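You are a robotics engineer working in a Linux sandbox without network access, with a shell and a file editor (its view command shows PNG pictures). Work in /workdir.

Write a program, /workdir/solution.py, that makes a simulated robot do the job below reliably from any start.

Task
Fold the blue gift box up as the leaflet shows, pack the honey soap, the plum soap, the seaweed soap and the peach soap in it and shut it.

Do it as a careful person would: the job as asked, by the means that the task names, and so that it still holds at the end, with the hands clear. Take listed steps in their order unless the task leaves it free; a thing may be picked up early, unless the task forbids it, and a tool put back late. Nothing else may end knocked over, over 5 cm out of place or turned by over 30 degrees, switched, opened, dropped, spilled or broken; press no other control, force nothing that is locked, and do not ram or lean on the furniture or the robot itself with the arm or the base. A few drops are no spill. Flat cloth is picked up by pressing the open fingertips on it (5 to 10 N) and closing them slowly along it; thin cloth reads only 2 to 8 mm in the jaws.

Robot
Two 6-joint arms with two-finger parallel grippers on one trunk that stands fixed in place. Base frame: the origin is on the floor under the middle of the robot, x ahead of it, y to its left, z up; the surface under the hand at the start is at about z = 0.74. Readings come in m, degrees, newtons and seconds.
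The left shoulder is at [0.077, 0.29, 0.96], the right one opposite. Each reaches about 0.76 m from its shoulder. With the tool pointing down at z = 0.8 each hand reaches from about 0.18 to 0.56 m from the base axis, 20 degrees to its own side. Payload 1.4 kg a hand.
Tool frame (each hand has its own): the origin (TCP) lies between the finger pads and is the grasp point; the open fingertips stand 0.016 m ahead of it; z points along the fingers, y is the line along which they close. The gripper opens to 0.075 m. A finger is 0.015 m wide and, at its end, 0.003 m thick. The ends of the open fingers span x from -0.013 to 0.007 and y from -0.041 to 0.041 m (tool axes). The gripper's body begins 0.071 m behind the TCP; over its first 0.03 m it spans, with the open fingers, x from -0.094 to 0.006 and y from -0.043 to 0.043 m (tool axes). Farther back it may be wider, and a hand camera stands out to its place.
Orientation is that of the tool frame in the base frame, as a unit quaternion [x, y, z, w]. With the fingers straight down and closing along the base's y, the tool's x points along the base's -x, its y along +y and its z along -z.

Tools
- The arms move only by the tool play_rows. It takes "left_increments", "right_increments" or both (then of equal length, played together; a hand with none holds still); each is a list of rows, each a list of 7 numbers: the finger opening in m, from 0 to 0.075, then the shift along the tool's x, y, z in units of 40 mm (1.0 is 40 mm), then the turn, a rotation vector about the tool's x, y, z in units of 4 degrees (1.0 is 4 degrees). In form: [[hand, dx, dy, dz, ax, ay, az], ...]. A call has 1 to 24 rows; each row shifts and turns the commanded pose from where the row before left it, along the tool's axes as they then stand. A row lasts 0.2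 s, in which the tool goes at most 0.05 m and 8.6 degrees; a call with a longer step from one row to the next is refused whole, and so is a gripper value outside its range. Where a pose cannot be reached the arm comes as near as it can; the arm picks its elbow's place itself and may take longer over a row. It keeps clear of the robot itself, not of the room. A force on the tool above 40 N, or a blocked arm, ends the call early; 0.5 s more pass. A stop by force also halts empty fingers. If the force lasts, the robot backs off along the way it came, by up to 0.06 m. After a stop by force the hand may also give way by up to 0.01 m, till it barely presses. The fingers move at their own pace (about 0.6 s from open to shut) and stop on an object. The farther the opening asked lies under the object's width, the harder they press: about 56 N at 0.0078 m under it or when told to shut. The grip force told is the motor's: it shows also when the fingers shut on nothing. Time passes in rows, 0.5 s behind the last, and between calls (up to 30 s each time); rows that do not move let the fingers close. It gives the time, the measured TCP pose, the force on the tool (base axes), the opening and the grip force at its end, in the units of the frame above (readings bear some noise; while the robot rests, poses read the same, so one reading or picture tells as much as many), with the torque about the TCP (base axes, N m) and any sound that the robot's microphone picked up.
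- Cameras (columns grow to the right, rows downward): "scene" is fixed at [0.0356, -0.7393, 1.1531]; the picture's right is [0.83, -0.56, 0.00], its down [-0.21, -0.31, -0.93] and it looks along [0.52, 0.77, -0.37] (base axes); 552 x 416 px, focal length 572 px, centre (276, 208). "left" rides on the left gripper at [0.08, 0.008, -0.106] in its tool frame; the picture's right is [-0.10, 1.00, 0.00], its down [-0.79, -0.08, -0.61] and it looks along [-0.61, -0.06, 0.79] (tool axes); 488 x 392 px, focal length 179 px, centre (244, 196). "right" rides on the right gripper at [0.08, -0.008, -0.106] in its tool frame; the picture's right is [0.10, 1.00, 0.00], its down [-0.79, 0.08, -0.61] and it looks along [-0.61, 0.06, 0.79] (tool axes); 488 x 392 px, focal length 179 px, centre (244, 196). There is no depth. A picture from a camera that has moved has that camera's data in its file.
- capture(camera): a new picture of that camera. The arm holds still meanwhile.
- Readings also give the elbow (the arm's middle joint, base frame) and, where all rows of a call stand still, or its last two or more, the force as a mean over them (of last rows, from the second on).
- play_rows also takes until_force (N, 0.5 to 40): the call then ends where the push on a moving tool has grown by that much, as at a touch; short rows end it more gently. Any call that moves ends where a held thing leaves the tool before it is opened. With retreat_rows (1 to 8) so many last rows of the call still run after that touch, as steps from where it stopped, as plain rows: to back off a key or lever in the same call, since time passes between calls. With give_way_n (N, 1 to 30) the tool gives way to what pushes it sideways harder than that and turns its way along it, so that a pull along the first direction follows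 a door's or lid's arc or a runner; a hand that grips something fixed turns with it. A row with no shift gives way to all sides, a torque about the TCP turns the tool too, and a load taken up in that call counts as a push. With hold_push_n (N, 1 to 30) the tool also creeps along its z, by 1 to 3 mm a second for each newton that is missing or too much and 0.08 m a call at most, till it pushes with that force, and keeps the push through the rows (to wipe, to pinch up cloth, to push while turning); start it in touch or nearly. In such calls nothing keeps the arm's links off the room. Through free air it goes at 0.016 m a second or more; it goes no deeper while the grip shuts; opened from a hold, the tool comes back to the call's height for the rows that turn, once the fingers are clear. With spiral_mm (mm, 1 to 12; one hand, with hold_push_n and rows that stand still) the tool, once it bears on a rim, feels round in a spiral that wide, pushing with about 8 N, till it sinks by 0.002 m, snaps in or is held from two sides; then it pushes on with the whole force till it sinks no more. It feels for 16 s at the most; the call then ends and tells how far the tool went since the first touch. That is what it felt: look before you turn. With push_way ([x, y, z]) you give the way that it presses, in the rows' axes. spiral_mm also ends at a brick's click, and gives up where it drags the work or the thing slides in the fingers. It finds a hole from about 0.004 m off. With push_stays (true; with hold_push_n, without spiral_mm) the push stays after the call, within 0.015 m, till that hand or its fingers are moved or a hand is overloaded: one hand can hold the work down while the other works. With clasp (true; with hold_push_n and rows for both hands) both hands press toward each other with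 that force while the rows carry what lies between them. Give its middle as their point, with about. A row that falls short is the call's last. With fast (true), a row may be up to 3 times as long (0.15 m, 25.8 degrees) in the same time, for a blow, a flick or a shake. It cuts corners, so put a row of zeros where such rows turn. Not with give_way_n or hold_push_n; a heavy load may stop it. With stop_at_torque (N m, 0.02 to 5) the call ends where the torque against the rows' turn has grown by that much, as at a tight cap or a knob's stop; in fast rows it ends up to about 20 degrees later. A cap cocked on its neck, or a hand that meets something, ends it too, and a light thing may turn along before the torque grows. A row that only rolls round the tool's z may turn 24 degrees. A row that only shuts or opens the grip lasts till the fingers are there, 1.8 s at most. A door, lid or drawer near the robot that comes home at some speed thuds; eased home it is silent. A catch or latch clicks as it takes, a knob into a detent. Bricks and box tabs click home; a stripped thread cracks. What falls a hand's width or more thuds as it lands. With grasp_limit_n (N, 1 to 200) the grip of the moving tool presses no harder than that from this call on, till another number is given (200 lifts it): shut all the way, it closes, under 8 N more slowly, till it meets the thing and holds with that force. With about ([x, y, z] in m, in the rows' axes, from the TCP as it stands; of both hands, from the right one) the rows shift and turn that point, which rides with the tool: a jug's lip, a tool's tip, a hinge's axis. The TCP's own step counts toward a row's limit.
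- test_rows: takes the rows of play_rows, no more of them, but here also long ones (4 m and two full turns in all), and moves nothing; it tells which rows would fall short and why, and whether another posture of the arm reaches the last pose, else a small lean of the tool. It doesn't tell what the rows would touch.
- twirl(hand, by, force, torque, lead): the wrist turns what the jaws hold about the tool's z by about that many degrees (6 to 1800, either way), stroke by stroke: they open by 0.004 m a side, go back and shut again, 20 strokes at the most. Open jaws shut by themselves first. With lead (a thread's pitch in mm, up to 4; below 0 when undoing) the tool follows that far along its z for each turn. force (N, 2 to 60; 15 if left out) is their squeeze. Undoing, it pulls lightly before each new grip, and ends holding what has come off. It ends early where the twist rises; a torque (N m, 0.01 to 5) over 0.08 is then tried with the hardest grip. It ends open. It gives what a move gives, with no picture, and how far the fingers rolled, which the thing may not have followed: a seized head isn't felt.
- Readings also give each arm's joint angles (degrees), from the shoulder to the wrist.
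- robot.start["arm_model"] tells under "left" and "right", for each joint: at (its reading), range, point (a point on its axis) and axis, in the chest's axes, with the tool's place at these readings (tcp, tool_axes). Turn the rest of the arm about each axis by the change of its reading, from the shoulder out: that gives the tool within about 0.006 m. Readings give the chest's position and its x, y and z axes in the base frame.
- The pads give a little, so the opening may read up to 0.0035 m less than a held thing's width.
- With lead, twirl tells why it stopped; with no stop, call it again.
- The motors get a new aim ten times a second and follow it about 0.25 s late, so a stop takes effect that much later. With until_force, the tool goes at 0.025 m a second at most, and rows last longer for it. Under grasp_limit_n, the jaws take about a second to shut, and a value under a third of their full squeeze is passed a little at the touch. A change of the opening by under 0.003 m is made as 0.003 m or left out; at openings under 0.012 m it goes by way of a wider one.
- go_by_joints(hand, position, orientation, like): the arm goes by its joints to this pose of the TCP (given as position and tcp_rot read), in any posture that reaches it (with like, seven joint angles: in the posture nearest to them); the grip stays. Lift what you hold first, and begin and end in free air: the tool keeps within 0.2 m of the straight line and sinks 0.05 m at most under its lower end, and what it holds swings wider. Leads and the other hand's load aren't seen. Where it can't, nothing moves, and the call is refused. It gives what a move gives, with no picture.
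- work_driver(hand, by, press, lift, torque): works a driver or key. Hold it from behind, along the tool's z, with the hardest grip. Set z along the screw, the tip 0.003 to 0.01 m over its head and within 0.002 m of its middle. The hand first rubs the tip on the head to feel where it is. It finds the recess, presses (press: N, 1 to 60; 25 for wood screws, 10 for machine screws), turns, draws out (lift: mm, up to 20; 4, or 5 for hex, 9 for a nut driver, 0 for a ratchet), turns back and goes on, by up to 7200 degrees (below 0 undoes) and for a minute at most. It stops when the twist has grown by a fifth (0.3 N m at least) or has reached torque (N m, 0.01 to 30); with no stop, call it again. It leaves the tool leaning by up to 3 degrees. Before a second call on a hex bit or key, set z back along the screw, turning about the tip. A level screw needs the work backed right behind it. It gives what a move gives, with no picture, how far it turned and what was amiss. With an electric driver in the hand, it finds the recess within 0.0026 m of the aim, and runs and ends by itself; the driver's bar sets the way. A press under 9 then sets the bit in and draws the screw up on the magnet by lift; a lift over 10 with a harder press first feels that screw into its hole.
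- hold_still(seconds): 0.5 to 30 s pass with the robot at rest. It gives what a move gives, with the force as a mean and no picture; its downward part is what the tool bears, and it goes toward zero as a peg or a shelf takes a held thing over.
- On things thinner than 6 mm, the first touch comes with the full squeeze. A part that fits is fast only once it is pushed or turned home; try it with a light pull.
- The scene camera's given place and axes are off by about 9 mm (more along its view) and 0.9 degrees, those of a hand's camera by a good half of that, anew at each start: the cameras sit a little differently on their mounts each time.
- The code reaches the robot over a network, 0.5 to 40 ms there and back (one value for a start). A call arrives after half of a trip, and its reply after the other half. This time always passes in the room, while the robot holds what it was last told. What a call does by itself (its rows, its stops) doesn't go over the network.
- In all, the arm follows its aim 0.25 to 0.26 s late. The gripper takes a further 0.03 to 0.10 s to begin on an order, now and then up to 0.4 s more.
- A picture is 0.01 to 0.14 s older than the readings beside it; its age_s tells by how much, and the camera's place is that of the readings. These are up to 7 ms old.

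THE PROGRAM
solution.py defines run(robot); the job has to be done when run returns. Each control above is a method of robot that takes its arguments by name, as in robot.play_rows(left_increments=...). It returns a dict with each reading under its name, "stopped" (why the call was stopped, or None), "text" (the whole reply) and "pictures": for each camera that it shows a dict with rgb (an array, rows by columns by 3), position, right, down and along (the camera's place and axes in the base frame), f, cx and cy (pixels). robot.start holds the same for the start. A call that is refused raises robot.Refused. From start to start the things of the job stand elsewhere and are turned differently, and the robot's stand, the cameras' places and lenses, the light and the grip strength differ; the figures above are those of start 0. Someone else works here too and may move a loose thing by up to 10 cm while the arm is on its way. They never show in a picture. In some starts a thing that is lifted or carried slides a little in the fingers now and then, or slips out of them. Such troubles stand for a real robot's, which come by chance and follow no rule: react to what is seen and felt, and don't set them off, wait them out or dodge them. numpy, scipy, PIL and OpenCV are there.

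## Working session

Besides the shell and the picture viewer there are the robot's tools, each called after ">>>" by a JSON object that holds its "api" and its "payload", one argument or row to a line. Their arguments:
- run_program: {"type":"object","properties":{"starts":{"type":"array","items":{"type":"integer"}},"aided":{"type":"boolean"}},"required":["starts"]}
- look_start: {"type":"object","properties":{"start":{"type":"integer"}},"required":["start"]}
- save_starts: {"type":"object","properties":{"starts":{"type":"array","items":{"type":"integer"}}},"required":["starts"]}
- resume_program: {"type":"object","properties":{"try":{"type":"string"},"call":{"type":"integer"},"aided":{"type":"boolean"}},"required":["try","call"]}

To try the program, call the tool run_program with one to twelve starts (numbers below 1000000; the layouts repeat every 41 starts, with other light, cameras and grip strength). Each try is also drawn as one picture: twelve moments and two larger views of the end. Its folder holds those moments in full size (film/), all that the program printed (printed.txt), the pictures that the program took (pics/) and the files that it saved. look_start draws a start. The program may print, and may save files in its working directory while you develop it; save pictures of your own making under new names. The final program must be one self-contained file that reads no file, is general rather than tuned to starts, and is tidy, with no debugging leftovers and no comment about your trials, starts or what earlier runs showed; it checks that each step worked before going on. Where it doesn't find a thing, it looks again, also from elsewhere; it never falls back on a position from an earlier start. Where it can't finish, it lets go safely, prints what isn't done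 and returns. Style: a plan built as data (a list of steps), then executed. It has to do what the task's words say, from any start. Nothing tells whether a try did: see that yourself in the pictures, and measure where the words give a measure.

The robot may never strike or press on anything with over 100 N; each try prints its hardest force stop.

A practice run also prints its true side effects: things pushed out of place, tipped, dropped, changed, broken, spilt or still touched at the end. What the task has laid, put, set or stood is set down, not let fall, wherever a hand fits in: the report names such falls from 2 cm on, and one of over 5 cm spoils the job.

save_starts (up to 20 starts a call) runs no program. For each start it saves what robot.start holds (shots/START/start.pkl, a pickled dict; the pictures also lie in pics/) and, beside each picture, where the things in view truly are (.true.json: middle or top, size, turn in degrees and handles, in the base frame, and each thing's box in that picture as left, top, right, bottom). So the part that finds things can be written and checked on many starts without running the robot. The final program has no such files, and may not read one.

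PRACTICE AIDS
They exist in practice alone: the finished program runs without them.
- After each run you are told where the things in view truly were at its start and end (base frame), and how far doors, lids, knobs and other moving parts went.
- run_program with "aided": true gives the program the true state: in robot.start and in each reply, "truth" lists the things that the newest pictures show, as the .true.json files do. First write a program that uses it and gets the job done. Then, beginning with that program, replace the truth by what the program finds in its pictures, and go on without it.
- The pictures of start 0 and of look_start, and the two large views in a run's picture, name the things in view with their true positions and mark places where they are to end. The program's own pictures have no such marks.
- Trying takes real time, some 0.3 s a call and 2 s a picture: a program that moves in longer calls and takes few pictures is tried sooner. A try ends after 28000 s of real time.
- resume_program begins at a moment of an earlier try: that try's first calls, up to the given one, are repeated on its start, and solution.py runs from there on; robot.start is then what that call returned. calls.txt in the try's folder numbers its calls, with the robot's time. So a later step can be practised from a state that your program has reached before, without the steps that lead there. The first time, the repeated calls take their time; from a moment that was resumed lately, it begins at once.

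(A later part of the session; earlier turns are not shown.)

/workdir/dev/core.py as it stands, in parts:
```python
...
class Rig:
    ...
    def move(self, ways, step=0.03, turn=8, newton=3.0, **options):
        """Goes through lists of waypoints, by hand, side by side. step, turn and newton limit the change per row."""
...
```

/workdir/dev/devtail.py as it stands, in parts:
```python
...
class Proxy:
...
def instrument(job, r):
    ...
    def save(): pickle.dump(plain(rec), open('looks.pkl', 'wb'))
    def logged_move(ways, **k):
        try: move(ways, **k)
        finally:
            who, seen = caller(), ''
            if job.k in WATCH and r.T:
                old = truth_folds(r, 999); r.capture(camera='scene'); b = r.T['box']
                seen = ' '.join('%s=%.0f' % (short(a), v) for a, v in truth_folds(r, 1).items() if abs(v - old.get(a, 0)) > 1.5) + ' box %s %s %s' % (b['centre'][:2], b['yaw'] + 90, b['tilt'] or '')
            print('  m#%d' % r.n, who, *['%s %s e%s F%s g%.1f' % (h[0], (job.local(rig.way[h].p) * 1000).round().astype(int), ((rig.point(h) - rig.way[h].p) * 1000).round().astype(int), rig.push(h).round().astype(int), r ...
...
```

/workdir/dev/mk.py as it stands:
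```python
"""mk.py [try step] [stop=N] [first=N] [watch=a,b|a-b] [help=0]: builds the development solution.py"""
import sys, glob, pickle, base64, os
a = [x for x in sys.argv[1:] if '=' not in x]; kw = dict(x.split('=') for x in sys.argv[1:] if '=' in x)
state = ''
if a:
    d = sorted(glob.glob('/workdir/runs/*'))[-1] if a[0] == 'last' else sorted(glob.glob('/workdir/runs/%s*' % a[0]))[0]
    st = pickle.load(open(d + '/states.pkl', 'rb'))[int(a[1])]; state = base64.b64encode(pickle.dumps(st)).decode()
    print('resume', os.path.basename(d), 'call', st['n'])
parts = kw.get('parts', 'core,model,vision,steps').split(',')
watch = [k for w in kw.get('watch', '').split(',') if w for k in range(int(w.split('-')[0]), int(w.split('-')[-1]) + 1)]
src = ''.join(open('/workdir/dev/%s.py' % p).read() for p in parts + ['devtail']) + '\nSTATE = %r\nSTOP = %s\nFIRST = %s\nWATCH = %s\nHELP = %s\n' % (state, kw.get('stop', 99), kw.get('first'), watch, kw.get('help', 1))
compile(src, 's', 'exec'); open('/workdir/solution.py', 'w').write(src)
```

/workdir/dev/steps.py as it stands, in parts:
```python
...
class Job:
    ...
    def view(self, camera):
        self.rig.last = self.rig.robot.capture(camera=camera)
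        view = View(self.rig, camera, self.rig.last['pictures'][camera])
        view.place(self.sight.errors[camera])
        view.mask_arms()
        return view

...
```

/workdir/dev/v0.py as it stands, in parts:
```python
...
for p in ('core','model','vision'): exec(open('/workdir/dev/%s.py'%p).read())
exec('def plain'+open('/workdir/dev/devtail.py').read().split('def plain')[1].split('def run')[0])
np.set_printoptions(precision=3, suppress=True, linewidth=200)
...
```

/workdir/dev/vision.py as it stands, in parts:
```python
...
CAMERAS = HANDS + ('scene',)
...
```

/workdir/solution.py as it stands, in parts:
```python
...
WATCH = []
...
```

>>> {"api": "run_program", "payload": {
  "starts": [23,0,6,12],
  "aided": true
}}

```text
start 23: the program crashed; ended at 2 s after 3 calls; force stops 0; side effects: none; picture: runs/076_start23/film.png
truly, at the start (base frame, m): blue gift box middle [0.444, -0.01, 0.75], turned -90.0 degrees; honey soap middle [0.576, 0.369, 0.758], turned -109.0 degrees; blue gift box inside top [0.448, -0.01, 0.751], turned -90.0 degrees; plum soap middle [0.37, -0.324, 0.758], turned -51.0 degrees; seaweed soap middle [0.493, 0.327, 0.758], turned 129.0 degrees; peach soap middle [0.5, -0.272, 0.758], turned 41.0 degrees; blue gift box right front ear middle [0.36, -0.128, 0.75], turned to -0.0 degrees (shut 90.0, open 0.0); blue gift box front wall middle [0.358, -0.01, 0.75], turned to 0.0 degrees (shut 90.0, open 0.0); blue gift box right outer wall middle [0.444, -0.136, 0.75], turned to 0.0 degrees (shut 90.0, open 0.0); blue gift box right wall top middle [0.444, -0.168, 0.75], turned to -0.0 degrees (shut 90.0, open 0.0); blue gift box left front ear middle [0.36, 0.108, 0.75], turned to -0.0 degrees (shut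 90.0, open 0.0); blue gift box right inner wall middle [0.444, -0.2, 0.75], turned to -0.0 degrees (shut 90.0, open 0.0); blue gift box left outer wall middle [0.444, 0.116, 0.75], turned to 0.0 degrees (shut 90.0, open 0.0); blue gift box right back ear middle [0.528, -0.128, 0.75], turned to 0.0 degrees (shut 90.0, open 0.0); blue gift box back wall middle [0.53, -0.01, 0.75], turned to -0.0 degrees (shut 90.0, open 0.0); gift box work board middle [0.528, -0.01, 0.744], turned -90.0 degrees
truly, at the end (base frame, m): blue gift box middle [0.444, -0.01, 0.75], turned -90.0 degrees; honey soap middle [0.576, 0.369, 0.758], turned -109.0 degrees; blue gift box inside top [0.448, -0.01, 0.751], turned -90.0 degrees; plum soap middle [0.37, -0.324, 0.758], turned -51.0 degrees; seaweed soap middle [0.493, 0.327, 0.758], turned 129.0 degrees; peach soap middle [0.5, -0.272, 0.758], turned 41.0 degrees; blue gift box right front ear middle [0.36, -0.128, 0.75], turned to -0.0 degrees (shut 90.0, open 0.0); blue gift box right wall top middle [0.444, -0.168, 0.75], turned to -0.0 degrees (shut 90.0, open 0.0); blue gift box right outer wall middle [0.444, -0.136, 0.75], turned to 0.0 degrees (shut 90.0, open 0.0); blue gift box right inner wall middle [0.444, -0.2, 0.75], turned to -0.0 degrees (shut 90.0, open 0.0); blue gift box left front ear middle [0.36, 0.108, 0.75], turned to -0.0 degrees (shut 90.0, open 0.0); blue gift box left wall top middle [0.444, 0.148, 0.75], turned to -0.0 degrees (shut 90.0, open 0.0); blue gift box left inner wall middle [0.444, 0.18, 0.75], turned to -0.0 degrees (shut 90.0, open 0.0); blue gift box left outer wall middle [0.444, 0.116, 0.75], turned to 0.0 degrees (shut 90.0, open 0.0); blue gift box front wall middle [0.358, -0.01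, 0.75], turned to 0.0 degrees (shut 90.0, open 0.0); blue gift box right back ear middle [0.528, -0.128, 0.75], turned to 0.0 degrees (shut 90.0, open 0.0)
truly, parts that move: blue gift box right front ear turns from 90 (shut) to 0 (open) degrees: -0 at the start, -0 to -0 on the way, -0 at the end; blue gift box front wall turns from 90 (shut) to 0 (open) degrees: 0 at the start, 0 to 0 on the way, 0 at the end; blue gift box right outer wall turns from 90 (shut) to 0 (open) degrees: 0 at the start, 0 to 0 on the way, 0 at the end; blue gift box right wall top turns from 90 (shut) to 0 (open) degrees: -0 at the start, -0 to -0 on the way, -0 at the end; blue gift box left front ear turns from 90 (shut) to 0 (open) degrees: -0 at the start, -0 to -0 on the way, -0 at the end; blue gift box right inner wall turns from 90 (shut) to 0 (open) degrees: -0 at the start, -0 to -0 on the way, -0 at the end; blue gift box left outer wall turns from 90 (shut) to 0 (open) degrees: 0 at the start, 0 to 0 on the way, 0 at the end; blue gift box right back ear turns from 90 (shut) to 0 (open) degrees: 0 at the start, 0 to 0 on the way, 0 at the end
Traceback (most recent call last):
  File "solution.py", line 1499, in run
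    try: action(job, *args)
         ~~~~~~^^^^^^^^^^^^
  File "solution.py", line 738, in survey
    views += [job.view(camera) for camera in (HANDS if views else CAMERAS)]
              ~~~~~~~~^^^^^^^^
  File "solution.py", line 1466, in logged_view
    v = view(camera); pic = rig.last['pictures'][camera]
  File "solution.py", line 695, in view
    view = View(self.rig, camera, self.rig.last['pictures'][camera])
  File "solution.py", line 369, in __init__
    self.q = rig.joints(camera)
             ~~~~~~~~~~^^^^^^^^
  File "solution.py", line 158, in joints
    return np.array(self.last[hand + '_joint angles'])[JOINTS]
                    ~~~~~~~~~^^^^^^^^^^^^^^^^^^^^^^^^
KeyError: 'left_joint angles'

During handling of the above exception, another exception occurred:

Traceback (most recent call last):
  File "solution.py", line 1502, in run
    for c in CAMERAS: job.view(c)
                      ~~~~~~~~^^^
  File "solution.py", line 1466, in logged_view
    v = view(camera); pic = rig.last['pictures'][camera]
  File "solution.py", line 695, in view
    view = View(self.rig, camera, self.rig.last['pictures'][camera])
  File "solution.py", line 369, in __init__
    self.q = rig.joints(camera)
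             ~~~~~~~~~~^^^^^^^^
  File "solution.py", line 158, in joints
    return np.array(self.last[hand + '_joint angles'])[JOINTS]
                    ~~~~~~~~~^^^^^^^^^^^^^^^^^^^^^^^^
KeyError: 'left_joint angles'

start 0: the program crashed; ended at 2 s after 3 calls; force stops 0; side effects: none; picture: runs/076_start0/film.png
truly, at the start (base frame, m): blue gift box middle [0.458, -0.009, 0.75], turned -52.0 degrees; honey soap middle [0.442, 0.273, 0.758], turned -4.0 degrees; blue gift box inside top [0.461, -0.006, 0.751], turned -52.0 degrees; plum soap middle [0.526, -0.392, 0.758], turned -130.0 degrees; seaweed soap middle [0.425, 0.333, 0.758], turned 158.0 degrees; peach soap middle [0.56, -0.284, 0.758], turned 52.0 degrees; blue gift box left inner wall middle [0.342, 0.142, 0.75], turned to -0.0 degrees (shut 90.0, open 0.0); blue gift box left wall top middle [0.361, 0.117, 0.75], turned to -0.0 degrees (shut 90.0, open 0.0); blue gift box left outer wall middle [0.381, 0.091, 0.75], turned to 0.0 degrees (shut 90.0, open 0.0); blue gift box left front ear middle [0.319, 0.033, 0.75], turned to -0.0 degrees (shut 90.0, open 0.0); blue gift box left back ear middle [0.453, 0.136, 0.75], turned to 0.0 degrees (shut 90.0, open 0.0); blue gift box front wall middle [0.39, -0.061, 0.75], turned to 0.0 degrees (shut 90.0, open 0.0); blue gift box left lid wing middle [0.527, 0.184, 0.75], turned to 0.0 degrees (shut 90.0, open 0.0); blue gift box back wall middle [0.526, 0.044, 0.75], turned to -0.0 degrees (shut 90.0, open 0.0); blue gift box right front ear middle [0.463, -0.154, 0.75], turned to -0.0 degrees (shut 90.0, open 0.0); blue gift box lid middle [0.593, 0.096, 0.75], turned to 0.0 degrees (shut 90.0, open 0.0)
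truly, at the end (base frame, m): blue gift box middle [0.458, -0.009, 0.75], turned -52.0 degrees; honey soap middle [0.442, 0.273, 0.758], turned -4.0 degrees; blue gift box inside top [0.461, -0.006, 0.751], turned -52.0 degrees; plum soap middle [0.526, -0.392, 0.758], turned -130.0 degrees; seaweed soap middle [0.425, 0.333, 0.758], turned 158.0 degrees; peach soap middle [0.56, -0.284, 0.758], turned 52.0 degrees; blue gift box left inner wall middle [0.342, 0.142, 0.75], turned to -0.0 degrees (shut 90.0, open 0.0); blue gift box left wall top middle [0.361, 0.117, 0.75], turned to -0.0 degrees (shut 90.0, open 0.0); blue gift box left outer wall middle [0.381, 0.091, 0.75], turned to 0.0 degrees (shut 90.0, open 0.0); blue gift box left back ear middle [0.453, 0.136, 0.75], turned to 0.0 degrees (shut 90.0, open 0.0); blue gift box right front ear middle [0.463, -0.154, 0.75], turned to -0.0 degrees (shut 90.0, open 0.0); blue gift box front wall middle [0.39, -0.061, 0.75], turned to 0.0 degrees (shut 90.0, open 0.0); blue gift box left front ear middle [0.319, 0.033, 0.75], turned to -0.0 degrees (shut 90.0, open 0.0); blue gift box left lid wing middle [0.527, 0.184, 0.75], turned to 0.0 degrees (shut 90.0, open 0.0); blue gift box right outer wall middle [0.535, -0.109, 0.75], turned to 0.0 degrees (shut 90.0, open 0.0); blue gift box right wall top middle [0.555, -0.134, 0.75], turned to -0.0 degrees (shut 90.0, open 0.0)
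truly, parts that move: blue gift box left inner wall turns from 90 (shut) to 0 (open) degrees: -0 at the start, -0 to -0 on the way, -0 at the end; blue gift box left wall top turns from 90 (shut) to 0 (open) degrees: -0 at the start, -0 to -0 on the way, -0 at the end; blue gift box left outer wall turns from 90 (shut) to 0 (open) degrees: 0 at the start, 0 to 0 on the way, 0 at the end; blue gift box left front ear turns from 90 (shut) to 0 (open) degrees: -0 at the start, -0 to -0 on the way, -0 at the end; blue gift box left back ear turns from 90 (shut) to 0 (open) degrees: 0 at the start, 0 to 0 on the way, 0 at the end; blue gift box front wall turns from 90 (shut) to 0 (open) degrees: 0 at the start, 0 to 0 on the way, 0 at the end; blue gift box left lid wing turns from 90 (shut) to 0 (open) degrees: 0 at the start, 0 to 0 on the way, 0 at the end; blue gift box back wall turns from 90 (shut) to 0 (open) degrees: -0 at the start, -0 to -0 on the way, -0 at the end
Traceback (most recent call last):
  File "solution.py", line 1499, in run
    try: action(job, *args)
         ~~~~~~^^^^^^^^^^^^
  File "solution.py", line 738, in survey
    views += [job.view(camera) for camera in (HANDS if views else CAMERAS)]
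              ~~~~~~~~^^^^^^^^
  File "solution.py", line 1466, in logged_view
    v = view(camera); pic = rig.last['pictures'][camera]
  File "solution.py", line 695, in view
    view = View(self.rig, camera, self.rig.last['pictures'][camera])
  File "solution.py", line 369, in __init__
    self.q = rig.joints(camera)
             ~~~~~~~~~~^^^^^^^^
  File "solution.py", line 158, in joints
    return np.array(self.last[hand + '_joint angles'])[JOINTS]
                    ~~~~~~~~~^^^^^^^^^^^^^^^^^^^^^^^^
KeyError: 'left_joint angles'

During handling of the above exception, another exception occurred:

Traceback (most recent call last):
  File "solution.py", line 1502, in run
    for c in CAMERAS: job.view(c)
                      ~~~~~~~~^^^
  File "solution.py", line 1466, in logged_view
    v = view(camera); pic = rig.last['pictures'][camera]
  File "solution.py", line 695, in view
    view = View(self.rig, camera, self.rig.last['pictures'][camera])
  File "solution.py", line 369, in __init__
    self.q = rig.joints(camera)
             ~~~~~~~~~~^^^^^^^^
  File "solution.py", line 158, in joints
    return np.array(self.last[hand + '_joint angles'])[JOINTS]
                    ~~~~~~~~~^^^^^^^^^^^^^^^^^^^^^^^^
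KeyError: 'left_joint angles'

start 6: the program crashed; ended at 2 s after 3 calls; force stops 0; side effects: none; picture: runs/076_start6/film.png
truly, at the start (base frame, m): blue gift box middle [0.542, 0.102, 0.75], turned 91.0 degrees; honey soap middle [0.372, 0.481, 0.758], turned -152.0 degrees; blue gift box inside top [0.538, 0.102, 0.751], turned 91.0 degrees; plum soap middle [0.366, -0.282, 0.758], turned 74.0 degrees; seaweed soap middle [0.569, 0.394, 0.758], turned 0.0 degrees; peach soap middle [0.511, -0.234, 0.758], turned -65.0 degrees; blue gift box right lid wing middle [0.368, 0.209, 0.75], turned to 0.0 degrees (shut 90.0, open 0.0); blue gift box left lid wing middle [0.371, -0.011, 0.75], turned to 0.0 degrees (shut 90.0, open 0.0); blue gift box tuck flap middle [0.289, 0.098, 0.75], turned to 0.0 degrees (shut 90.0, open 0.0); blue gift box right back ear middle [0.456, 0.219, 0.75], turned to 0.0 degrees (shut 90.0, open 0.0); blue gift box lid middle [0.371, 0.099, 0.75], turned to 0.0 degrees (shut 90.0, open 0.0); blue gift box left back ear middle [0.459, -0.017, 0.75], turned to 0.0 degrees (shut 90.0, open 0.0); blue gift box back wall middle [0.456, 0.101, 0.75], turned to -0.0 degrees (shut 90.0, open 0.0); gift box work board middle [0.478, 0.09, 0.744], turned -90.0 degrees; blue gift box right outer wall middle [0.54, 0.228, 0.75], turned to 0.0 degrees (shut 90.0, open 0.0); blue gift box right wall top middle [0.539, 0.26, 0.75], turned to -0.0 degrees (shut 90.0, open 0.0)
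truly, at the end (base frame, m): blue gift box middle [0.542, 0.102, 0.75], turned 91.0 degrees; honey soap middle [0.372, 0.481, 0.758], turned -152.0 degrees; blue gift box inside top [0.538, 0.102, 0.751], turned 91.0 degrees; plum soap middle [0.366, -0.282, 0.758], turned 74.0 degrees; seaweed soap middle [0.569, 0.394, 0.758], turned 0.0 degrees; peach soap middle [0.511, -0.234, 0.758], turned -65.0 degrees; blue gift box lid middle [0.371, 0.099, 0.75], turned to 0.0 degrees (shut 90.0, open 0.0); blue gift box right lid wing middle [0.368, 0.209, 0.75], turned to 0.0 degrees (shut 90.0, open 0.0); blue gift box back wall middle [0.456, 0.101, 0.75], turned to -0.0 degrees (shut 90.0, open 0.0); blue gift box tuck flap middle [0.289, 0.098, 0.75], turned to 0.0 degrees (shut 90.0, open 0.0); blue gift box right back ear middle [0.456, 0.219, 0.75], turned to 0.0 degrees (shut 90.0, open 0.0); gift box work board middle [0.478, 0.09, 0.744], turned -90.0 degrees; blue gift box left lid wing middle [0.371, -0.011, 0.75], turned to 0.0 degrees (shut 90.0, open 0.0); blue gift box left back ear middle [0.459, -0.017, 0.75], turned to 0.0 degrees (shut 90.0, open 0.0); blue gift box right outer wall middle [0.54, 0.228, 0.75], turned to 0.0 degrees (shut 90.0, open 0.0); blue gift box left inner wall middle [0.545, -0.088, 0.75], turned to -0.0 degrees (shut 90.0, open 0.0)
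truly, parts that move: blue gift box right lid wing turns from 90 (shut) to 0 (open) degrees: 0 at the start, 0 to 0 on the way, 0 at the end; blue gift box left lid wing turns from 90 (shut) to 0 (open) degrees: 0 at the start, 0 to 0 on the way, 0 at the end; blue gift box tuck flap turns from 90 (shut) to 0 (open) degrees: 0 at the start, 0 to 0 on the way, 0 at the end; blue gift box right back ear turns from 90 (shut) to 0 (open) degrees: 0 at the start, 0 to 0 on the way, 0 at the end; blue gift box lid turns from 90 (shut) to 0 (open) degrees: 0 at the start, 0 to 0 on the way, 0 at the end; blue gift box left back ear turns from 90 (shut) to 0 (open) degrees: 0 at the start, 0 to 0 on the way, 0 at the end; blue gift box back wall turns from 90 (shut) to 0 (open) degrees: -0 at the start, -0 to -0 on the way, -0 at the end; blue gift box right outer wall turns from 90 (shut) to 0 (open) degrees: 0 at the start, 0 to 0 on the way, 0 at the end
Traceback (most recent call last):
  File "solution.py", line 1499, in run
    try: action(job, *args)
         ~~~~~~^^^^^^^^^^^^
  File "solution.py", line 738, in survey
    views += [job.view(camera) for camera in (HANDS if views else CAMERAS)]
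              ~~~~~~~~^^^^^^^^
  File "solution.py", line 1466, in logged_view
    v = view(camera); pic = rig.last['pictures'][camera]
  File "solution.py", line 695, in view
    view = View(self.rig, camera, self.rig.last['pictures'][camera])
  File "solution.py", line 369, in __init__
    self.q = rig.joints(camera)
             ~~~~~~~~~~^^^^^^^^
  File "solution.py", line 158, in joints
    return np.array(self.last[hand + '_joint angles'])[JOINTS]
                    ~~~~~~~~~^^^^^^^^^^^^^^^^^^^^^^^^
KeyError: 'left_joint angles'

During handling of the above exception, another exception occurred:

Traceback (most recent call last):
  File "solution.py", line 1502, in run
    for c in CAMERAS: job.view(c)
                      ~~~~~~~~^^^
  File "solution.py", line 1466, in logged_view
    v = view(camera); pic = rig.last['pictures'][camera]
  File "solution.py", line 695, in view
    view = View(self.rig, camera, self.rig.last['pictures'][camera])
  File "solution.py", line 369, in __init__
    self.q = rig.joints(camera)
             ~~~~~~~~~~^^^^^^^^
  File "solution.py", line 158, in joints
    return np.array(self.last[hand + '_joint angles'])[JOINTS]
                    ~~~~~~~~~^^^^^^^^^^^^^^^^^^^^^^^^
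KeyError: 'left_joint angles'

start 12: the program crashed; ended at 2 s after 3 calls; force stops 0; side effects: none; picture: runs/076_start12/film.png
truly, at the start (base frame, m): blue gift box middle [0.344, 0.14, 0.75], turned -90.0 degrees; honey soap middle [0.436, 0.338, 0.758], turned -27.0 degrees; blue gift box inside top [0.348, 0.14, 0.751], turned -90.0 degrees; plum soap middle [0.226, -0.179, 0.758], turned -140.0 degrees; seaweed soap middle [0.447, 0.517, 0.758], turned 63.0 degrees; peach soap middle [0.358, -0.182, 0.758], turned 113.0 degrees; blue gift box left wall top middle [0.344, 0.298, 0.75], turned to -0.0 degrees (shut 90.0, open 0.0); blue gift box right front ear middle [0.26, 0.022, 0.75], turned to -0.0 degrees (shut 90.0, open 0.0); blue gift box left inner wall middle [0.344, 0.33, 0.75], turned to -0.0 degrees (shut 90.0, open 0.0); blue gift box left outer wall middle [0.344, 0.266, 0.75], turned to 0.0 degrees (shut 90.0, open 0.0); blue gift box left front ear middle [0.26, 0.258, 0.75], turned to -0.0 degrees (shut 90.0, open 0.0); blue gift box right wall top middle [0.344, -0.018, 0.75], turned to -0.0 degrees (shut 90.0, open 0.0); blue gift box right outer wall middle [0.344, 0.014, 0.75], turned to 0.0 degrees (shut 90.0, open 0.0); blue gift box right inner wall middle [0.344, -0.05, 0.75], turned to -0.0 degrees (shut 90.0, open 0.0); blue gift box left back ear middle [0.428, 0.258, 0.75], turned to 0.0 degrees (shut 90.0, open 0.0); blue gift box front wall middle [0.258, 0.14, 0.75], turned to 0.0 degrees (shut 90.0, open 0.0)
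truly, at the end (base frame, m): blue gift box middle [0.344, 0.14, 0.75], turned -90.0 degrees; honey soap middle [0.436, 0.338, 0.758], turned -27.0 degrees; blue gift box inside top [0.348, 0.14, 0.751], turned -90.0 degrees; plum soap middle [0.226, -0.179, 0.758], turned -140.0 degrees; seaweed soap middle [0.447, 0.517, 0.758], turned 63.0 degrees; peach soap middle [0.358, -0.182, 0.758], turned 113.0 degrees; blue gift box back wall middle [0.43, 0.14, 0.75], turned to -0.0 degrees (shut 90.0, open 0.0); gift box work board middle [0.428, 0.14, 0.744], turned -90.0 degrees; blue gift box right inner wall middle [0.344, -0.05, 0.75], turned to -0.0 degrees (shut 90.0, open 0.0); blue gift box left back ear middle [0.428, 0.258, 0.75], turned to 0.0 degrees (shut 90.0, open 0.0); blue gift box left outer wall middle [0.344, 0.266, 0.75], turned to 0.0 degrees (shut 90.0, open 0.0); blue gift box front wall middle [0.258, 0.14, 0.75], turned to 0.0 degrees (shut 90.0, open 0.0); blue gift box lid middle [0.515, 0.14, 0.75], turned to 0.0 degrees (shut 90.0, open 0.0); blue gift box right back ear middle [0.428, 0.022, 0.75], turned to 0.0 degrees (shut 90.0, open 0.0); blue gift box right wall top middle [0.344, -0.018, 0.75], turned to -0.0 degrees (shut 90.0, open 0.0); blue gift box right outer wall middle [0.344, 0.014, 0.75], turned to 0.0 degrees (shut 90.0, open 0.0)
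truly, parts that move: blue gift box left wall top turns from 90 (shut) to 0 (open) degrees: -0 at the start, -0 to -0 on the way, -0 at the end; blue gift box right front ear turns from 90 (shut) to 0 (open) degrees: -0 at the start, -0 to -0 on the way, -0 at the end; blue gift box left inner wall turns from 90 (shut) to 0 (open) degrees: -0 at the start, -0 to -0 on the way, -0 at the end; blue gift box left outer wall turns from 90 (shut) to 0 (open) degrees: 0 at the start, 0 to 0 on the way, 0 at the end; blue gift box left front ear turns from 90 (shut) to 0 (open) degrees: -0 at the start, -0 to -0 on the way, -0 at the end; blue gift box right wall top turns from 90 (shut) to 0 (open) degrees: -0 at the start, -0 to -0 on the way, -0 at the end; blue gift box right outer wall turns from 90 (shut) to 0 (open) degrees: 0 at the start, 0 to 0 on the way, 0 at the end; blue gift box right inner wall turns from 90 (shut) to 0 (open) degrees: -0 at the start, -0 to -0 on the way, -0 at the end
Traceback (most recent call last):
  File "solution.py", line 1499, in run
    try: action(job, *args)
         ~~~~~~^^^^^^^^^^^^
  File "solution.py", line 738, in survey
    views += [job.view(camera) for camera in (HANDS if views else CAMERAS)]
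              ~~~~~~~~^^^^^^^^
  File "solution.py", line 1466, in logged_view
    v = view(camera); pic = rig.last['pictures'][camera]
  File "solution.py", line 695, in view
    view = View(self.rig, camera, self.rig.last['pictures'][camera])
  File "solution.py", line 369, in __init__
    self.q = rig.joints(camera)
             ~~~~~~~~~~^^^^^^^^
  File "solution.py", line 158, in joints
    return np.array(self.last[hand + '_joint angles'])[JOINTS]
                    ~~~~~~~~~^^^^^^^^^^^^^^^^^^^^^^^^
KeyError: 'left_joint angles'

During handling of the above exception, another exception occurred:

Traceback (most recent call last):
  File "solution.py", line 1502, in run
    for c in CAMERAS: job.view(c)
                      ~~~~~~~~^^^
  File "solution.py", line 1466, in logged_view
    v = view(camera); pic = rig.last['pictures'][camera]
  File "solution.py", line 695, in view
    view = View(self.rig, camera, self.rig.last['pictures'][camera])
  File "solution.py", line 369, in __init__
    self.q = rig.joints(camera)
             ~~~~~~~~~~^^^^^^^^
  File "solution.py", line 158, in joints
    return np.array(self.last[hand + '_joint angles'])[JOINTS]
                    ~~~~~~~~~^^^^^^^^^^^^^^^^^^^^^^^^
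KeyError: 'left_joint angles'
```

```bash
cd /workdir && python - <<'E'
import re
p='dev/steps.py'; s=open(p).read()
s=s.replace("self.rig.last = self.rig.robot.capture(camera=camera)","self.rig.last = {**self.rig.last, **self.rig.robot.capture(camera=camera)}")
open(p,'w').write(s)
E
python dev/mk.py; cat runs/076_start23/calls.txt | cut -c1-200; ls runs/076_start23 runs/076_start23/pics
```

```text
1 2.5 s play_rows
2 2.5 s capture
3 2.5 s capture
runs/076_start23:
calls.txt
film
film.png
log.txt
looks.pkl
pics
printed.txt
solution.py
states.pkl

runs/076_start23/pics:
000_left.json
000_left.png
000_right.json
000_right.png
000_scene.json
000_scene.png
002_left.json
002_left.png
003_left.json
003_left.png
```

>>> {"api": "run_program", "payload": {
  "starts": [23],
  "aided": true
}}

```text
start 23: the program ran to its end; ended at 229 s after 151 calls; force stops 0; side effects: gift box is still touched; picture: runs/077_start23/film.png
truly, at the start (base frame, m): blue gift box middle [0.444, -0.01, 0.75], turned -90.0 degrees; honey soap middle [0.576, 0.369, 0.758], turned -109.0 degrees; blue gift box inside top [0.448, -0.01, 0.751], turned -90.0 degrees; plum soap middle [0.37, -0.324, 0.758], turned -51.0 degrees; seaweed soap middle [0.493, 0.327, 0.758], turned 129.0 degrees; peach soap middle [0.5, -0.272, 0.758], turned 41.0 degrees; blue gift box right front ear middle [0.36, -0.128, 0.75], turned to -0.0 degrees (shut 90.0, open 0.0); blue gift box front wall middle [0.358, -0.01, 0.75], turned to 0.0 degrees (shut 90.0, open 0.0); blue gift box right outer wall middle [0.444, -0.136, 0.75], turned to 0.0 degrees (shut 90.0, open 0.0); blue gift box right wall top middle [0.444, -0.168, 0.75], turned to -0.0 degrees (shut 90.0, open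 0.0); blue gift box left front ear middle [0.36, 0.108, 0.75], turned to -0.0 degrees (shut 90.0, open 0.0); blue gift box right inner wall middle [0.444, -0.2, 0.75], turned to -0.0 degrees (shut 90.0, open 0.0); blue gift box left outer wall middle [0.444, 0.116, 0.75], turned to 0.0 degrees (shut 90.0, open 0.0); blue gift box right back ear middle [0.528, -0.128, 0.75], turned to 0.0 degrees (shut 90.0, open 0.0); blue gift box back wall middle [0.53, -0.01, 0.75], turned to -0.0 degrees (shut 90.0, open 0.0); gift box work board middle [0.528, -0.01, 0.744], turned -90.0 degrees
truly, at the end (base frame, m): blue gift box middle [0.391, 0.003, 0.75], turned -89.0 degrees; blue gift box inside top [0.395, 0.003, 0.751], turned -89.0 degrees; plum soap middle [0.447, -0.35, 0.758], turned -22.0 degrees; peach soap middle [0.547, -0.339, 0.758], turned 71.0 degrees; blue gift box left outer wall middle [0.39, 0.129, 0.75], turned to 0.0 degrees (shut 90.0, open 0.0); blue gift box left front ear middle [0.305, 0.12, 0.75], turned to 0.0 degrees (shut 90.0, open 0.0); blue gift box left wall top middle [0.389, 0.161, 0.75], turned to 1.5 degrees (shut 90.0, open 0.0); blue gift box front wall middle [0.305, 0.002, 0.75], turned to 0.0 degrees (shut 90.0, open 0.0); blue gift box left back ear middle [0.474, 0.122, 0.752], turned to 0.1 degrees (shut 90.0, open 0.0); blue gift box back wall middle [0.477, 0.004, 0.752], turned to 4.1 degrees (shut 90.0, open 0.0); blue gift box left inner wall middle [0.389, 0.191, 0.761], turned to 20.1 degrees (shut 90.0, open 0.0); blue gift box right inner wall middle [0.393, -0.185, 0.76], turned to 18.9 degrees (shut 90.0, open 0.0); gift box work board middle [0.528, -0.01, 0.744], turned -90.0 degrees; blue gift box right wall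 top middle [0.393, -0.155, 0.75], turned to 1.1 degrees (shut 90.0, open 0.0); blue gift box right outer wall middle [0.392, -0.123, 0.75], turned to 0.0 degrees (shut 90.0, open 0.0); blue gift box left lid wing middle [0.562, 0.115, 0.756], turned to 0.1 degrees (shut 90.0, open 0.0)
truly, parts that move: blue gift box right front ear turns from 90 (shut) to 0 (open) degrees: -0 at the start, -0 to -0 on the way, 0 at the end; blue gift box front wall turns from 90 (shut) to 0 (open) degrees: 0 at the start, 0 to 0.1 on the way, 0 at the end; blue gift box right outer wall turns from 90 (shut) to 0 (open) degrees: 0 at the start, 0 to 2.8 on the way, 0 at the end; blue gift box right wall top turns from 90 (shut) to 0 (open) degrees: -0 at the start, -0.4 to 15.4 on the way, 1.1 at the end; blue gift box left front ear turns from 90 (shut) to 0 (open) degrees: -0 at the start, -0 to -0 on the way, 0 at the end; blue gift box right inner wall turns from 90 (shut) to 0 (open) degrees: -0 at the start, -0 to 46.7 on the way, 18.9 at the end; blue gift box left outer wall turns from 90 (shut) to 0 (open) degrees: 0 at the start, 0 to 2.5 on the way, 0 at the end; blue gift box right back ear turns from 90 (shut) to 0 (open) degrees: 0 at the start, 0 to 0.1 on the way, 0.1 at the end
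```

```bash
cd /workdir && cat > dev/L <<'E'
#!/bin/bash
# L run [pattern to drop]: the log without the moves; L run a b: all lines of steps a..b
for d in /workdir/runs/$1*; do echo "== $(basename $d)"
if [ -z "$2" ]; then grep -v '^  m#' $d/log.txt | cut -c1-170
else awk -v a=$2 -v b=${3:-$2} '/^STEP/{k=$2} k>=a&&k<=b' $d/log.txt | cut -c1-190; fi; done
E
chmod +x dev/L; dev/L 077; dev/L 077 7
```

```text
== 077_start23
STEP 0 find the blank #0
  far 0.764 [ 1.4 -1.2  1.3 -3.2  0.5 -2.   1.4] [-0.2  0.1  0.2  0.9  2.4  1.1 -0.8]
STEP 1 make room on the left #25
STEP 2 make room on the right #27
STEP 3 slide the blank into place #51
  L#62 t72 slide:787 (409 -6 -0.2) [ 0.6 -5.3 -1.2] q0.96/641
  L#73 t82 slide:787 (391 -2 -0.3) [-0.1 -5.5 -1.3] q0.96/616
STEP 4 lift the right inner wall #73
  L#89 t113 pry:971 (390 -3 -0.4) [-1.1 -7.  -1.4] q0.95/304 ri=19
STEP 5 lift the left inner wall #91
  L#107 t148 pry:971 (390 -2 -0.4) [-1.4 -6.  -1.4] q0.97/384 li=22
STEP 6 lift the right wing #109
  L#125 t184 pry:971 (391 -3 -0.5) [-0.2 -7.4 -1.5] q0.96/372 rw=-1
  L#138 t206 pry:971 (391 -4 -0.5) [ 0.  -7.5 -1.5] q0.95/372 rw=23
STEP 7 lift the back wall #139
  L#148 t229 raise_back:1006 (391 -2 -0.3) [ 0.2 -5.4 -1.3] q0.90/529 B=3 L=-1 rw=29
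FAILED Trouble('the back stands at 3 degrees') [('raise_back', 1007)]
  END rt=1 ri=19 B=4 lt=2 li=20 [[0.391, 0.003, 0.75], -89.0, 0]
== 077_start23
STEP 7 lift the back wall #139
  m#140 press:903 l [-10  60  17] e[-3  0  0] F[0 0 0] g0.0 
  m#141 press:904 l [-10  60   2] e[-4  1  0] F[ -1   0 -18] g0.0 
  m#142 raise_back:1000 r [ 155 -160   15] e[1 0 3] F[0 0 0] g0.0 
  m#143 raise_back:1001 r [ 56 -78  78] e[-8  1 -6] F[ 0 -1  1] g0.0 
  m#144 raise_back:1003 r [ 100 -210  100] e[ 1 -1 -3] F[0 0 1] g0.0 
  m#145 park:918 r [ -24 -206  150] e[ 0  0 -2] F[0 0 1] g0.0 
  L#148 t229 raise_back:1006 (391 -2 -0.3) [ 0.2 -5.4 -1.3] q0.90/529 B=3 L=-1 rw=29
FAILED Trouble('the back stands at 3 degrees') [('raise_back', 1007)]
  END rt=1 ri=19 B=4 lt=2 li=20 [[0.391, 0.003, 0.75], -89.0, 0]
```

```bash
cd /workdir && cat dev/sheet.py; grep -n "def raise_back" -A22 dev/steps_v1.py; grep -n "def pry_wing" -A16 dev/steps_v1.py; python dev/sheet.py 077 "scene@-2,right@-2,left@-2,right@-3" 2 1.2
```

```text
import sys,glob,os
from PIL import Image, ImageDraw
import numpy as np
# usage: sheet.py run|last pattern[,pattern] cols scale [crop] 
r=sys.argv[1]
r=sorted(glob.glob('/workdir/runs/*'))[-1] if r=='last' else sorted(glob.glob(f'/workdir/runs/{r}*'))[0]
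fs=[]
for p in sys.argv[2].split(','):
    sl=None
    if '@' in p: p,sl=p.split('@')
    f=sorted(glob.glob(f'{r}/pics/*{p}*.png'),key=lambda x:int(os.path.basename(x).split('_')[0]))
    if sl: f=eval(f'f[{sl}]'); f=[f] if isinstance(f,str) else f
    fs+=f
cols=int(sys.argv[3]); sc=float(sys.argv[4])
crop=eval(sys.argv[5]) if len(sys.argv)>5 else None
ims=[]
for f in fs:
    m=Image.open(f).convert('RGB')
    if crop: m=m.crop(crop)
    m=Image.fromarray((255*(np.array(m)/255.)**0.75).astype('uint8'))
    m=m.resize((int(m.width*sc),int(m.height*sc)),Image.LANCZOS); ImageDraw.Draw(m).text((3,3),os.path.basename(f)[:-4],fill=(255,0,0)); ims.append(m)
w=max(m.width for m in ims);h=max(m.height for m in ims)
W=Image.new('RGB',(w*cols,h*((len(ims)+cols-1)//cols)))
for i,m in enumerate(ims): W.paste(m,(w*(i%cols),h*(i//cols)))
W.save('/workdir/v/a.png'); print(W.size,len(ims))
131:def raise_back(job):
132-    hand, crease = 'right', vec(DEPTH, 0.078, 0)
133-    press(job, 'left', (-0.01, 0.06), lean(38, 5, 30))
134-    R = lean(50, 10, 0)
135-    job.move(hand, [job.way(hand, p, R) for p in ((0.155, 0.175, 0.05), (0.155, 0.16, 0.015))])
136-    ways = [job.way(hand, (0.155, y, 0.008), R, push=(0, -f, 0)) for y, f in ((0.145, 0), (0.1, 2))]
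137-    ways += [swing(job, hand, vec(DEPTH, y, 0), -FORWARD, a, r, lean(52, 10 - a / 6), 0, 1.5) for a, r, y in ((15, 0.098, 0.09), (30, 0.09, 0.078), (60, 0.078, 0.078), (90, 0.078, 0.078))]
138-    job.move(hand, ways, step=0.01)
139-    show(job, hand); job.locate(90)
140-    job.move(hand, [swing(job, hand, vec(DEPTH, y, 0), -FORWARD, a, r, lean(52, 10 - a / 6)) for a, r, y in ((60, 0.078, 0.085), (30, 0.085, 0.09), (12, 0.09, 0.1), (15, 0.09, 0.18))]
141-             + [job.way(hand, (0.1, 0.21, 0.1), lean(30, 10))], step=0.02)
142-    job.locate('rel', back=24)
143-
144-
145-def tip_back(job):
146-    hand = 'left'
147-    back_off(job, hand, 0.05)
148-    R = lean(22, 12, 10)
149-    job.move(hand, [job.way(hand, (0.1, 0.05, 0.1), R), job.way(hand, (0.125, 0.03, 0.07), R)])
150-    job.folds['back'] = 0
151-    job.move(hand, [swing(job, hand, vec(DEPTH, 0.03, 0), -FORWARD, a, 0.075, R) for a in (35, 15, 2)] + [job.way(hand, (0.131, 0.03, CARD), R, push=(0, 0, -14))], step=0.008)
152-    job.locate('tipped', keep=True)
153-
124:def pry_wing(job):
125-    job.move('right', job.way('right', (0.12, 0.2, 0.1), lean(0, 20)))
126-    press(job, 'left', (0.18, 0.03), lean(38, 20, 20), 20, side=(0, -4))
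127-    pry(job, 'right', 'right wing', vec(0.188, 0.0878, 0), 0.048)
128-    back_off(job, 'left')
129-
130-
131-def raise_back(job):
132-    hand, crease = 'right', vec(DEPTH, 0.078, 0)
133-    press(job, 'left', (-0.01, 0.06), lean(38, 5, 30))
134-    R = lean(50, 10, 0)
135-    job.move(hand, [job.way(hand, p, R) for p in ((0.155, 0.175, 0.05), (0.155, 0.16, 0.015))])
136-    ways = [job.way(hand, (0.155, y, 0.008), R, push=(0, -f, 0)) for y, f in ((0.145, 0), (0.1, 2))]
137-    ways += [swing(job, hand, vec(DEPTH, y, 0), -FORWARD, a, r, lean(52, 10 - a / 6), 0, 1.5) for a, r, y in ((15, 0.098, 0.09), (30, 0.09, 0.078), (60, 0.078, 0.078), (90, 0.078, 0.078))]
138-    job.move(hand, ways, step=0.01)
139-    show(job, hand); job.locate(90)
140-    job.move(hand, [swing(job, hand, vec(DEPTH, y, 0), -FORWARD, a, r, lean(52, 10 - a / 6)) for a, r, y in ((60, 0.078, 0.085), (30, 0.085, 0.09), (12, 0.09, 0.1), (15, 0.09, 0.18))]
(1324, 998) 4
```

View /workdir/v/a.png

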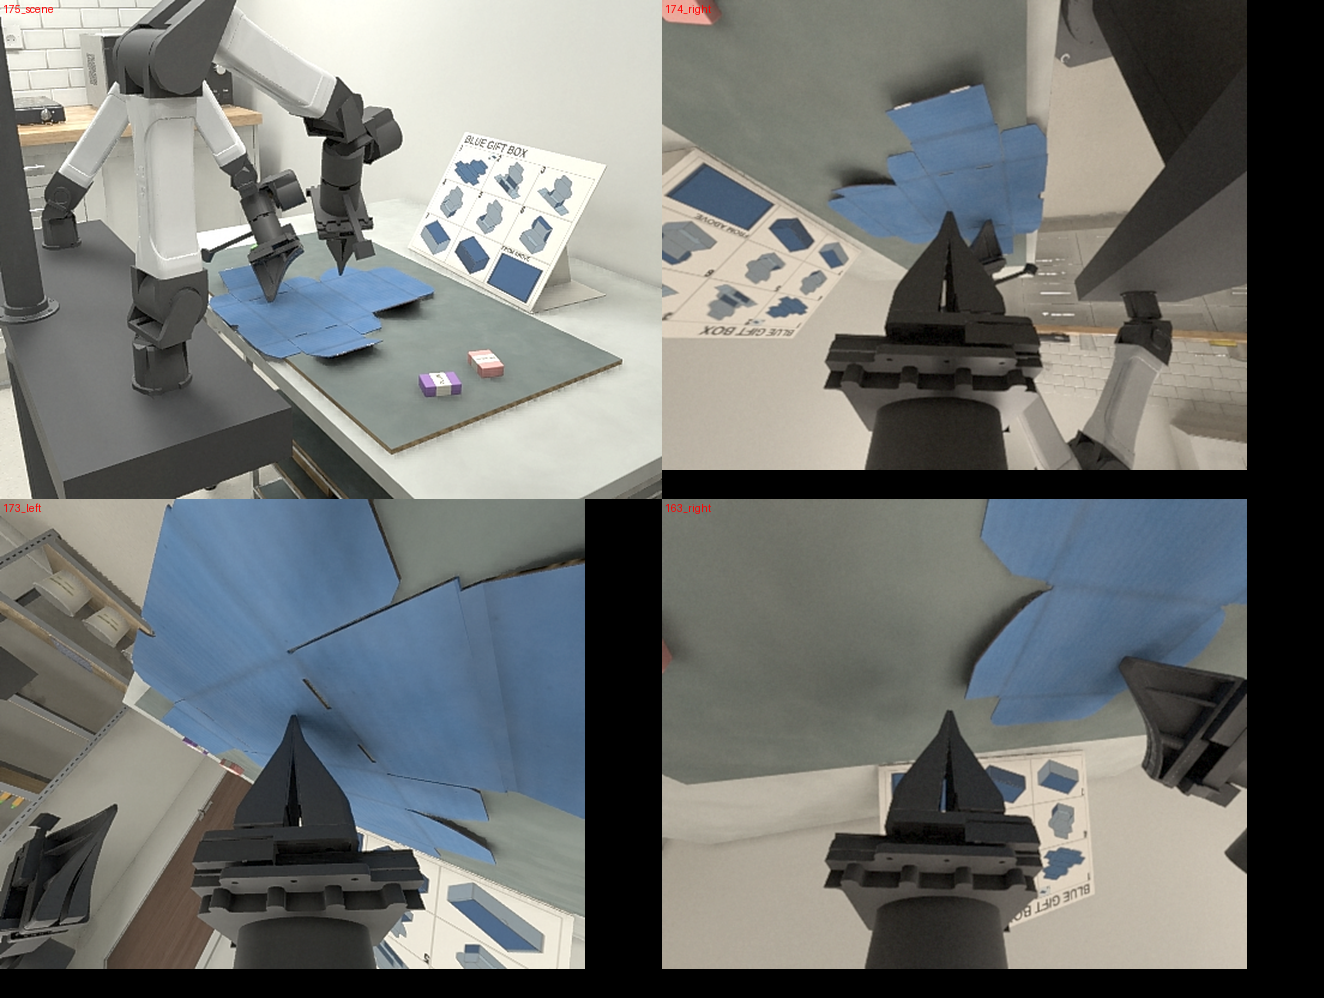

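```bash
cd /workdir && python - <<'E'
p='dev/devtail.py'; s=open(p).read()
s=s.replace("""    def logged_move(ways, **k):
        try: move(ways, **k)
""","""    def logged_move(ways, **k):
        n = max(len(w) if isinstance(w, list) else 1 for w in ways.values())
        if job.k in WATCH and SPLIT and n > 1 and not all(isinstance(w, list) and w[0] is w[-1] for w in ways.values()):
            for i in range(n): logged_move({h: w[min(i, len(w) - 1)] if isinstance(w, list) else w for h, w in ways.items()}, **k)
            return
        try: move(ways, **k)
""")
s=s.replace("""            for c in CAMERAS: job.view(c)
""","""            if not isinstance(e, Trouble): return
            for c in CAMERAS: job.view(c)
""")
open(p,'w').write(s)
p='dev/mk.py'; s=open(p).read()
s=s.replace("HELP = %s\\n' % (state,","HELP = %s\\nSPLIT = %s\\n' % (state,").replace("kw.get('help', 1))","kw.get('help', 1), kw.get('split', 0))")
open(p,'w').write(s)
E
python dev/mk.py 077 7 watch=7 split=1 stop=8
```

```text
resume 077_start23 call 139
```

>>> {"api": "resume_program", "payload": {
  "try": "077_start23",
  "call": 139,
  "aided": true
}}

```text
start 23: the program ran to its end; ended at 236 s after 42 calls; force stops 0; side effects: gift box is still touched; picture: runs/078_start23/film.png
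truly, at the start (base frame, m): blue gift box middle [0.444, -0.01, 0.75], turned -90.0 degrees; honey soap middle [0.576, 0.369, 0.758], turned -109.0 degrees; blue gift box inside top [0.448, -0.01, 0.751], turned -90.0 degrees; plum soap middle [0.37, -0.324, 0.758], turned -51.0 degrees; seaweed soap middle [0.493, 0.327, 0.758], turned 129.0 degrees; peach soap middle [0.5, -0.272, 0.758], turned 41.0 degrees; blue gift box right front ear middle [0.36, -0.128, 0.75], turned to -0.0 degrees (shut 90.0, open 0.0); blue gift box front wall middle [0.358, -0.01, 0.75], turned to 0.0 degrees (shut 90.0, open 0.0); blue gift box right outer wall middle [0.444, -0.136, 0.75], turned to 0.0 degrees (shut 90.0, open 0.0); blue gift box right wall top middle [0.444, -0.168, 0.75], turned to -0.0 degrees (shut 90.0, open 0.0); blue gift box left front ear middle [0.36, 0.108, 0.75], turned to -0.0 degrees (shut 90.0, open 0.0); blue gift box right inner wall middle [0.444, -0.2, 0.75], turned to -0.0 degrees (shut 90.0, open 0.0); blue gift box left outer wall middle [0.444, 0.116, 0.75], turned to 0.0 degrees (shut 90.0, open 0.0); blue gift box right back ear middle [0.528, -0.128, 0.75], turned to 0.0 degrees (shut 90.0, open 0.0); blue gift box back wall middle [0.53, -0.01, 0.75], turned to -0.0 degrees (shut 90.0, open 0.0); gift box work board middle [0.528, -0.01, 0.744], turned -90.0 degrees
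truly, at the end (base frame, m): blue gift box middle [0.391, 0.003, 0.75], turned -89.0 degrees; blue gift box inside top [0.395, 0.003, 0.751], turned -89.0 degrees; plum soap middle [0.447, -0.35, 0.758], turned -22.0 degrees; peach soap middle [0.547, -0.339, 0.758], turned 71.0 degrees; blue gift box left outer wall middle [0.39, 0.129, 0.75], turned to 0.0 degrees (shut 90.0, open 0.0); blue gift box left front ear middle [0.305, 0.12, 0.75], turned to 0.0 degrees (shut 90.0, open 0.0); blue gift box left wall top middle [0.389, 0.161, 0.75], turned to 1.5 degrees (shut 90.0, open 0.0); blue gift box front wall middle [0.305, 0.002, 0.75], turned to 0.0 degrees (shut 90.0, open 0.0); blue gift box left back ear middle [0.474, 0.122, 0.75], turned to 0.1 degrees (shut 90.0, open 0.0); blue gift box back wall middle [0.477, 0.004, 0.75], turned to 0.1 degrees (shut 90.0, open 0.0); blue gift box left inner wall middle [0.389, 0.191, 0.761], turned to 20.1 degrees (shut 90.0, open 0.0); blue gift box right inner wall middle [0.393, -0.185, 0.76], turned to 18.9 degrees (shut 90.0, open 0.0); gift box work board middle [0.528, -0.01, 0.744], turned -90.0 degrees; blue gift box right wall top middle [0.393, -0.155, 0.75], turned to 1.1 degrees (shut 90.0, open 0.0); blue gift box right outer wall middle [0.392, -0.123, 0.75], turned to -0.0 degrees (shut 90.0, open 0.0); blue gift box left lid wing middle [0.562, 0.115, 0.75], turned to 0.2 degrees (shut 90.0, open 0.0)
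truly, parts that move: blue gift box right front ear turns from 90 (shut) to 0 (open) degrees: -0 at the start, -0 to -0 on the way, 0 at the end; blue gift box front wall turns from 90 (shut) to 0 (open) degrees: 0 at the start, 0 to 0.1 on the way, 0 at the end; blue gift box right outer wall turns from 90 (shut) to 0 (open) degrees: 0 at the start, 0 to 2.8 on the way, -0 at the end; blue gift box right wall top turns from 90 (shut) to 0 (open) degrees: -0 at the start, -0.4 to 15.4 on the way, 1.1 at the end; blue gift box left front ear turns from 90 (shut) to 0 (open) degrees: -0 at the start, -0 to -0 on the way, 0 at the end; blue gift box right inner wall turns from 90 (shut) to 0 (open) degrees: -0 at the start, -0 to 46.7 on the way, 18.9 at the end; blue gift box left outer wall turns from 90 (shut) to 0 (open) degrees: 0 at the start, 0 to 2.5 on the way, 0 at the end; blue gift box right back ear turns from 90 (shut) to 0 (open) degrees: 0 at the start, 0 to 0.1 on the way, 0.1 at the end
```

```bash
cd /workdir && dev/L 078 7
```

```text
== 078_start23
STEP 7 lift the back wall #139
  m#141 press:903 l [-13  85 103] e[-1 -1 -4] F[0 1 2] g0.0  box [0.391, 0.003] 1.0 
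  m#143 press:903 l [-10  60  17] e[-4 -1  0] F[0 0 0] g0.0  box [0.391, 0.003] 1.0 
  m#145 press:904 l [-10  60   2] e[-3  0  3] F[ 1 -1 -2] g0.0  box [0.391, 0.003] 1.0 
  m#147 press:904 l [-10  60   2] e[-3  2  0] F[ -1  -1 -19] g0.0  box [0.391, 0.003] 1.0 
  m#149 raise_back:1000 r [ 155 -175   50] e[0 2 0] F[-1 -1  0] g0.0  box [0.391, 0.003] 1.0 
  m#151 raise_back:1000 r [ 155 -160   15] e[1 1 3] F[0 0 0] g0.0  box [0.391, 0.003] 1.0 
  m#153 raise_back:1001 r [ 155 -145    8] e[1 0 4] F[ 0  0 -1] g0.0  box [0.391, 0.003] 1.0 
  m#155 raise_back:1001 r [ 155 -100    8] e[-1  4  2] F[0 1 0] g0.0  box [0.391, 0.003] 1.0 
  m#157 raise_back:1001 r [151 -90  25] e[ 0 -4 -4] F[0 1 2] g0.0  box [0.391, 0.003] 1.0 
  m#159 raise_back:1001 r [134 -78  45] e[  8 -12  -6] F[-2  3  2] g0.0  box [0.391, 0.003] 1.0 
  m#161 raise_back:1001 r [ 95 -78  68] e[-6  3 -3] F[-1 -1  1] g0.0  box [0.391, 0.003] 1.0 
  m#163 raise_back:1001 r [ 56 -78  78] e[-8  1 -6] F[ 0 -1  1] g0.0  box [0.391, 0.003] 1.0 
  m#165 raise_back:1003 r [ 95 -85  68] e[-2  3 -1] F[ 0 -1  0] g0.0  box [0.391, 0.003] 1.0 
  m#167 raise_back:1003 r [130 -90  42] e[-2  2  1] F[ 0 -1  0] g0.0  box [0.391, 0.003] 1.0 
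  m#169 raise_back:1003 r [ 144 -100   19] e[-2  3  1] F[ 0 -1  0] g0.0  box [0.391, 0.003] 1.0 
  m#171 raise_back:1003 r [ 143 -180   23] e[0 2 1] F[0 0 0] g0.0  box [0.391, 0.003] 1.0 
  m#173 raise_back:1003 r [ 100 -210  100] e[-1  2 -3] F[ 0 -1  1] g0.0  box [0.391, 0.003] 1.0 
  m#175 park:918 r [ -24 -206  150] e[ 0  0 -2] F[0 0 1] g0.0  box [0.391, 0.003] 1.0 
  L#178 t236 raise_back:1006 (391 -2 -0.3) [ 0.  -4.9 -1.3] q0.91/531 B=-1 L=1 rw=29
FAILED Trouble('the back stands at -1 degrees') [('raise_back', 1007)]
  END rt=1 ri=19 lt=2 li=20 [[0.391, 0.003, 0.75], -89.0, 0]
```

```bash
cd /workdir && python dev/sheet.py 078 "scene@5:14" 3 2.2 "(220,140,420,300)"
```

```text
(1320, 1056) 9
```

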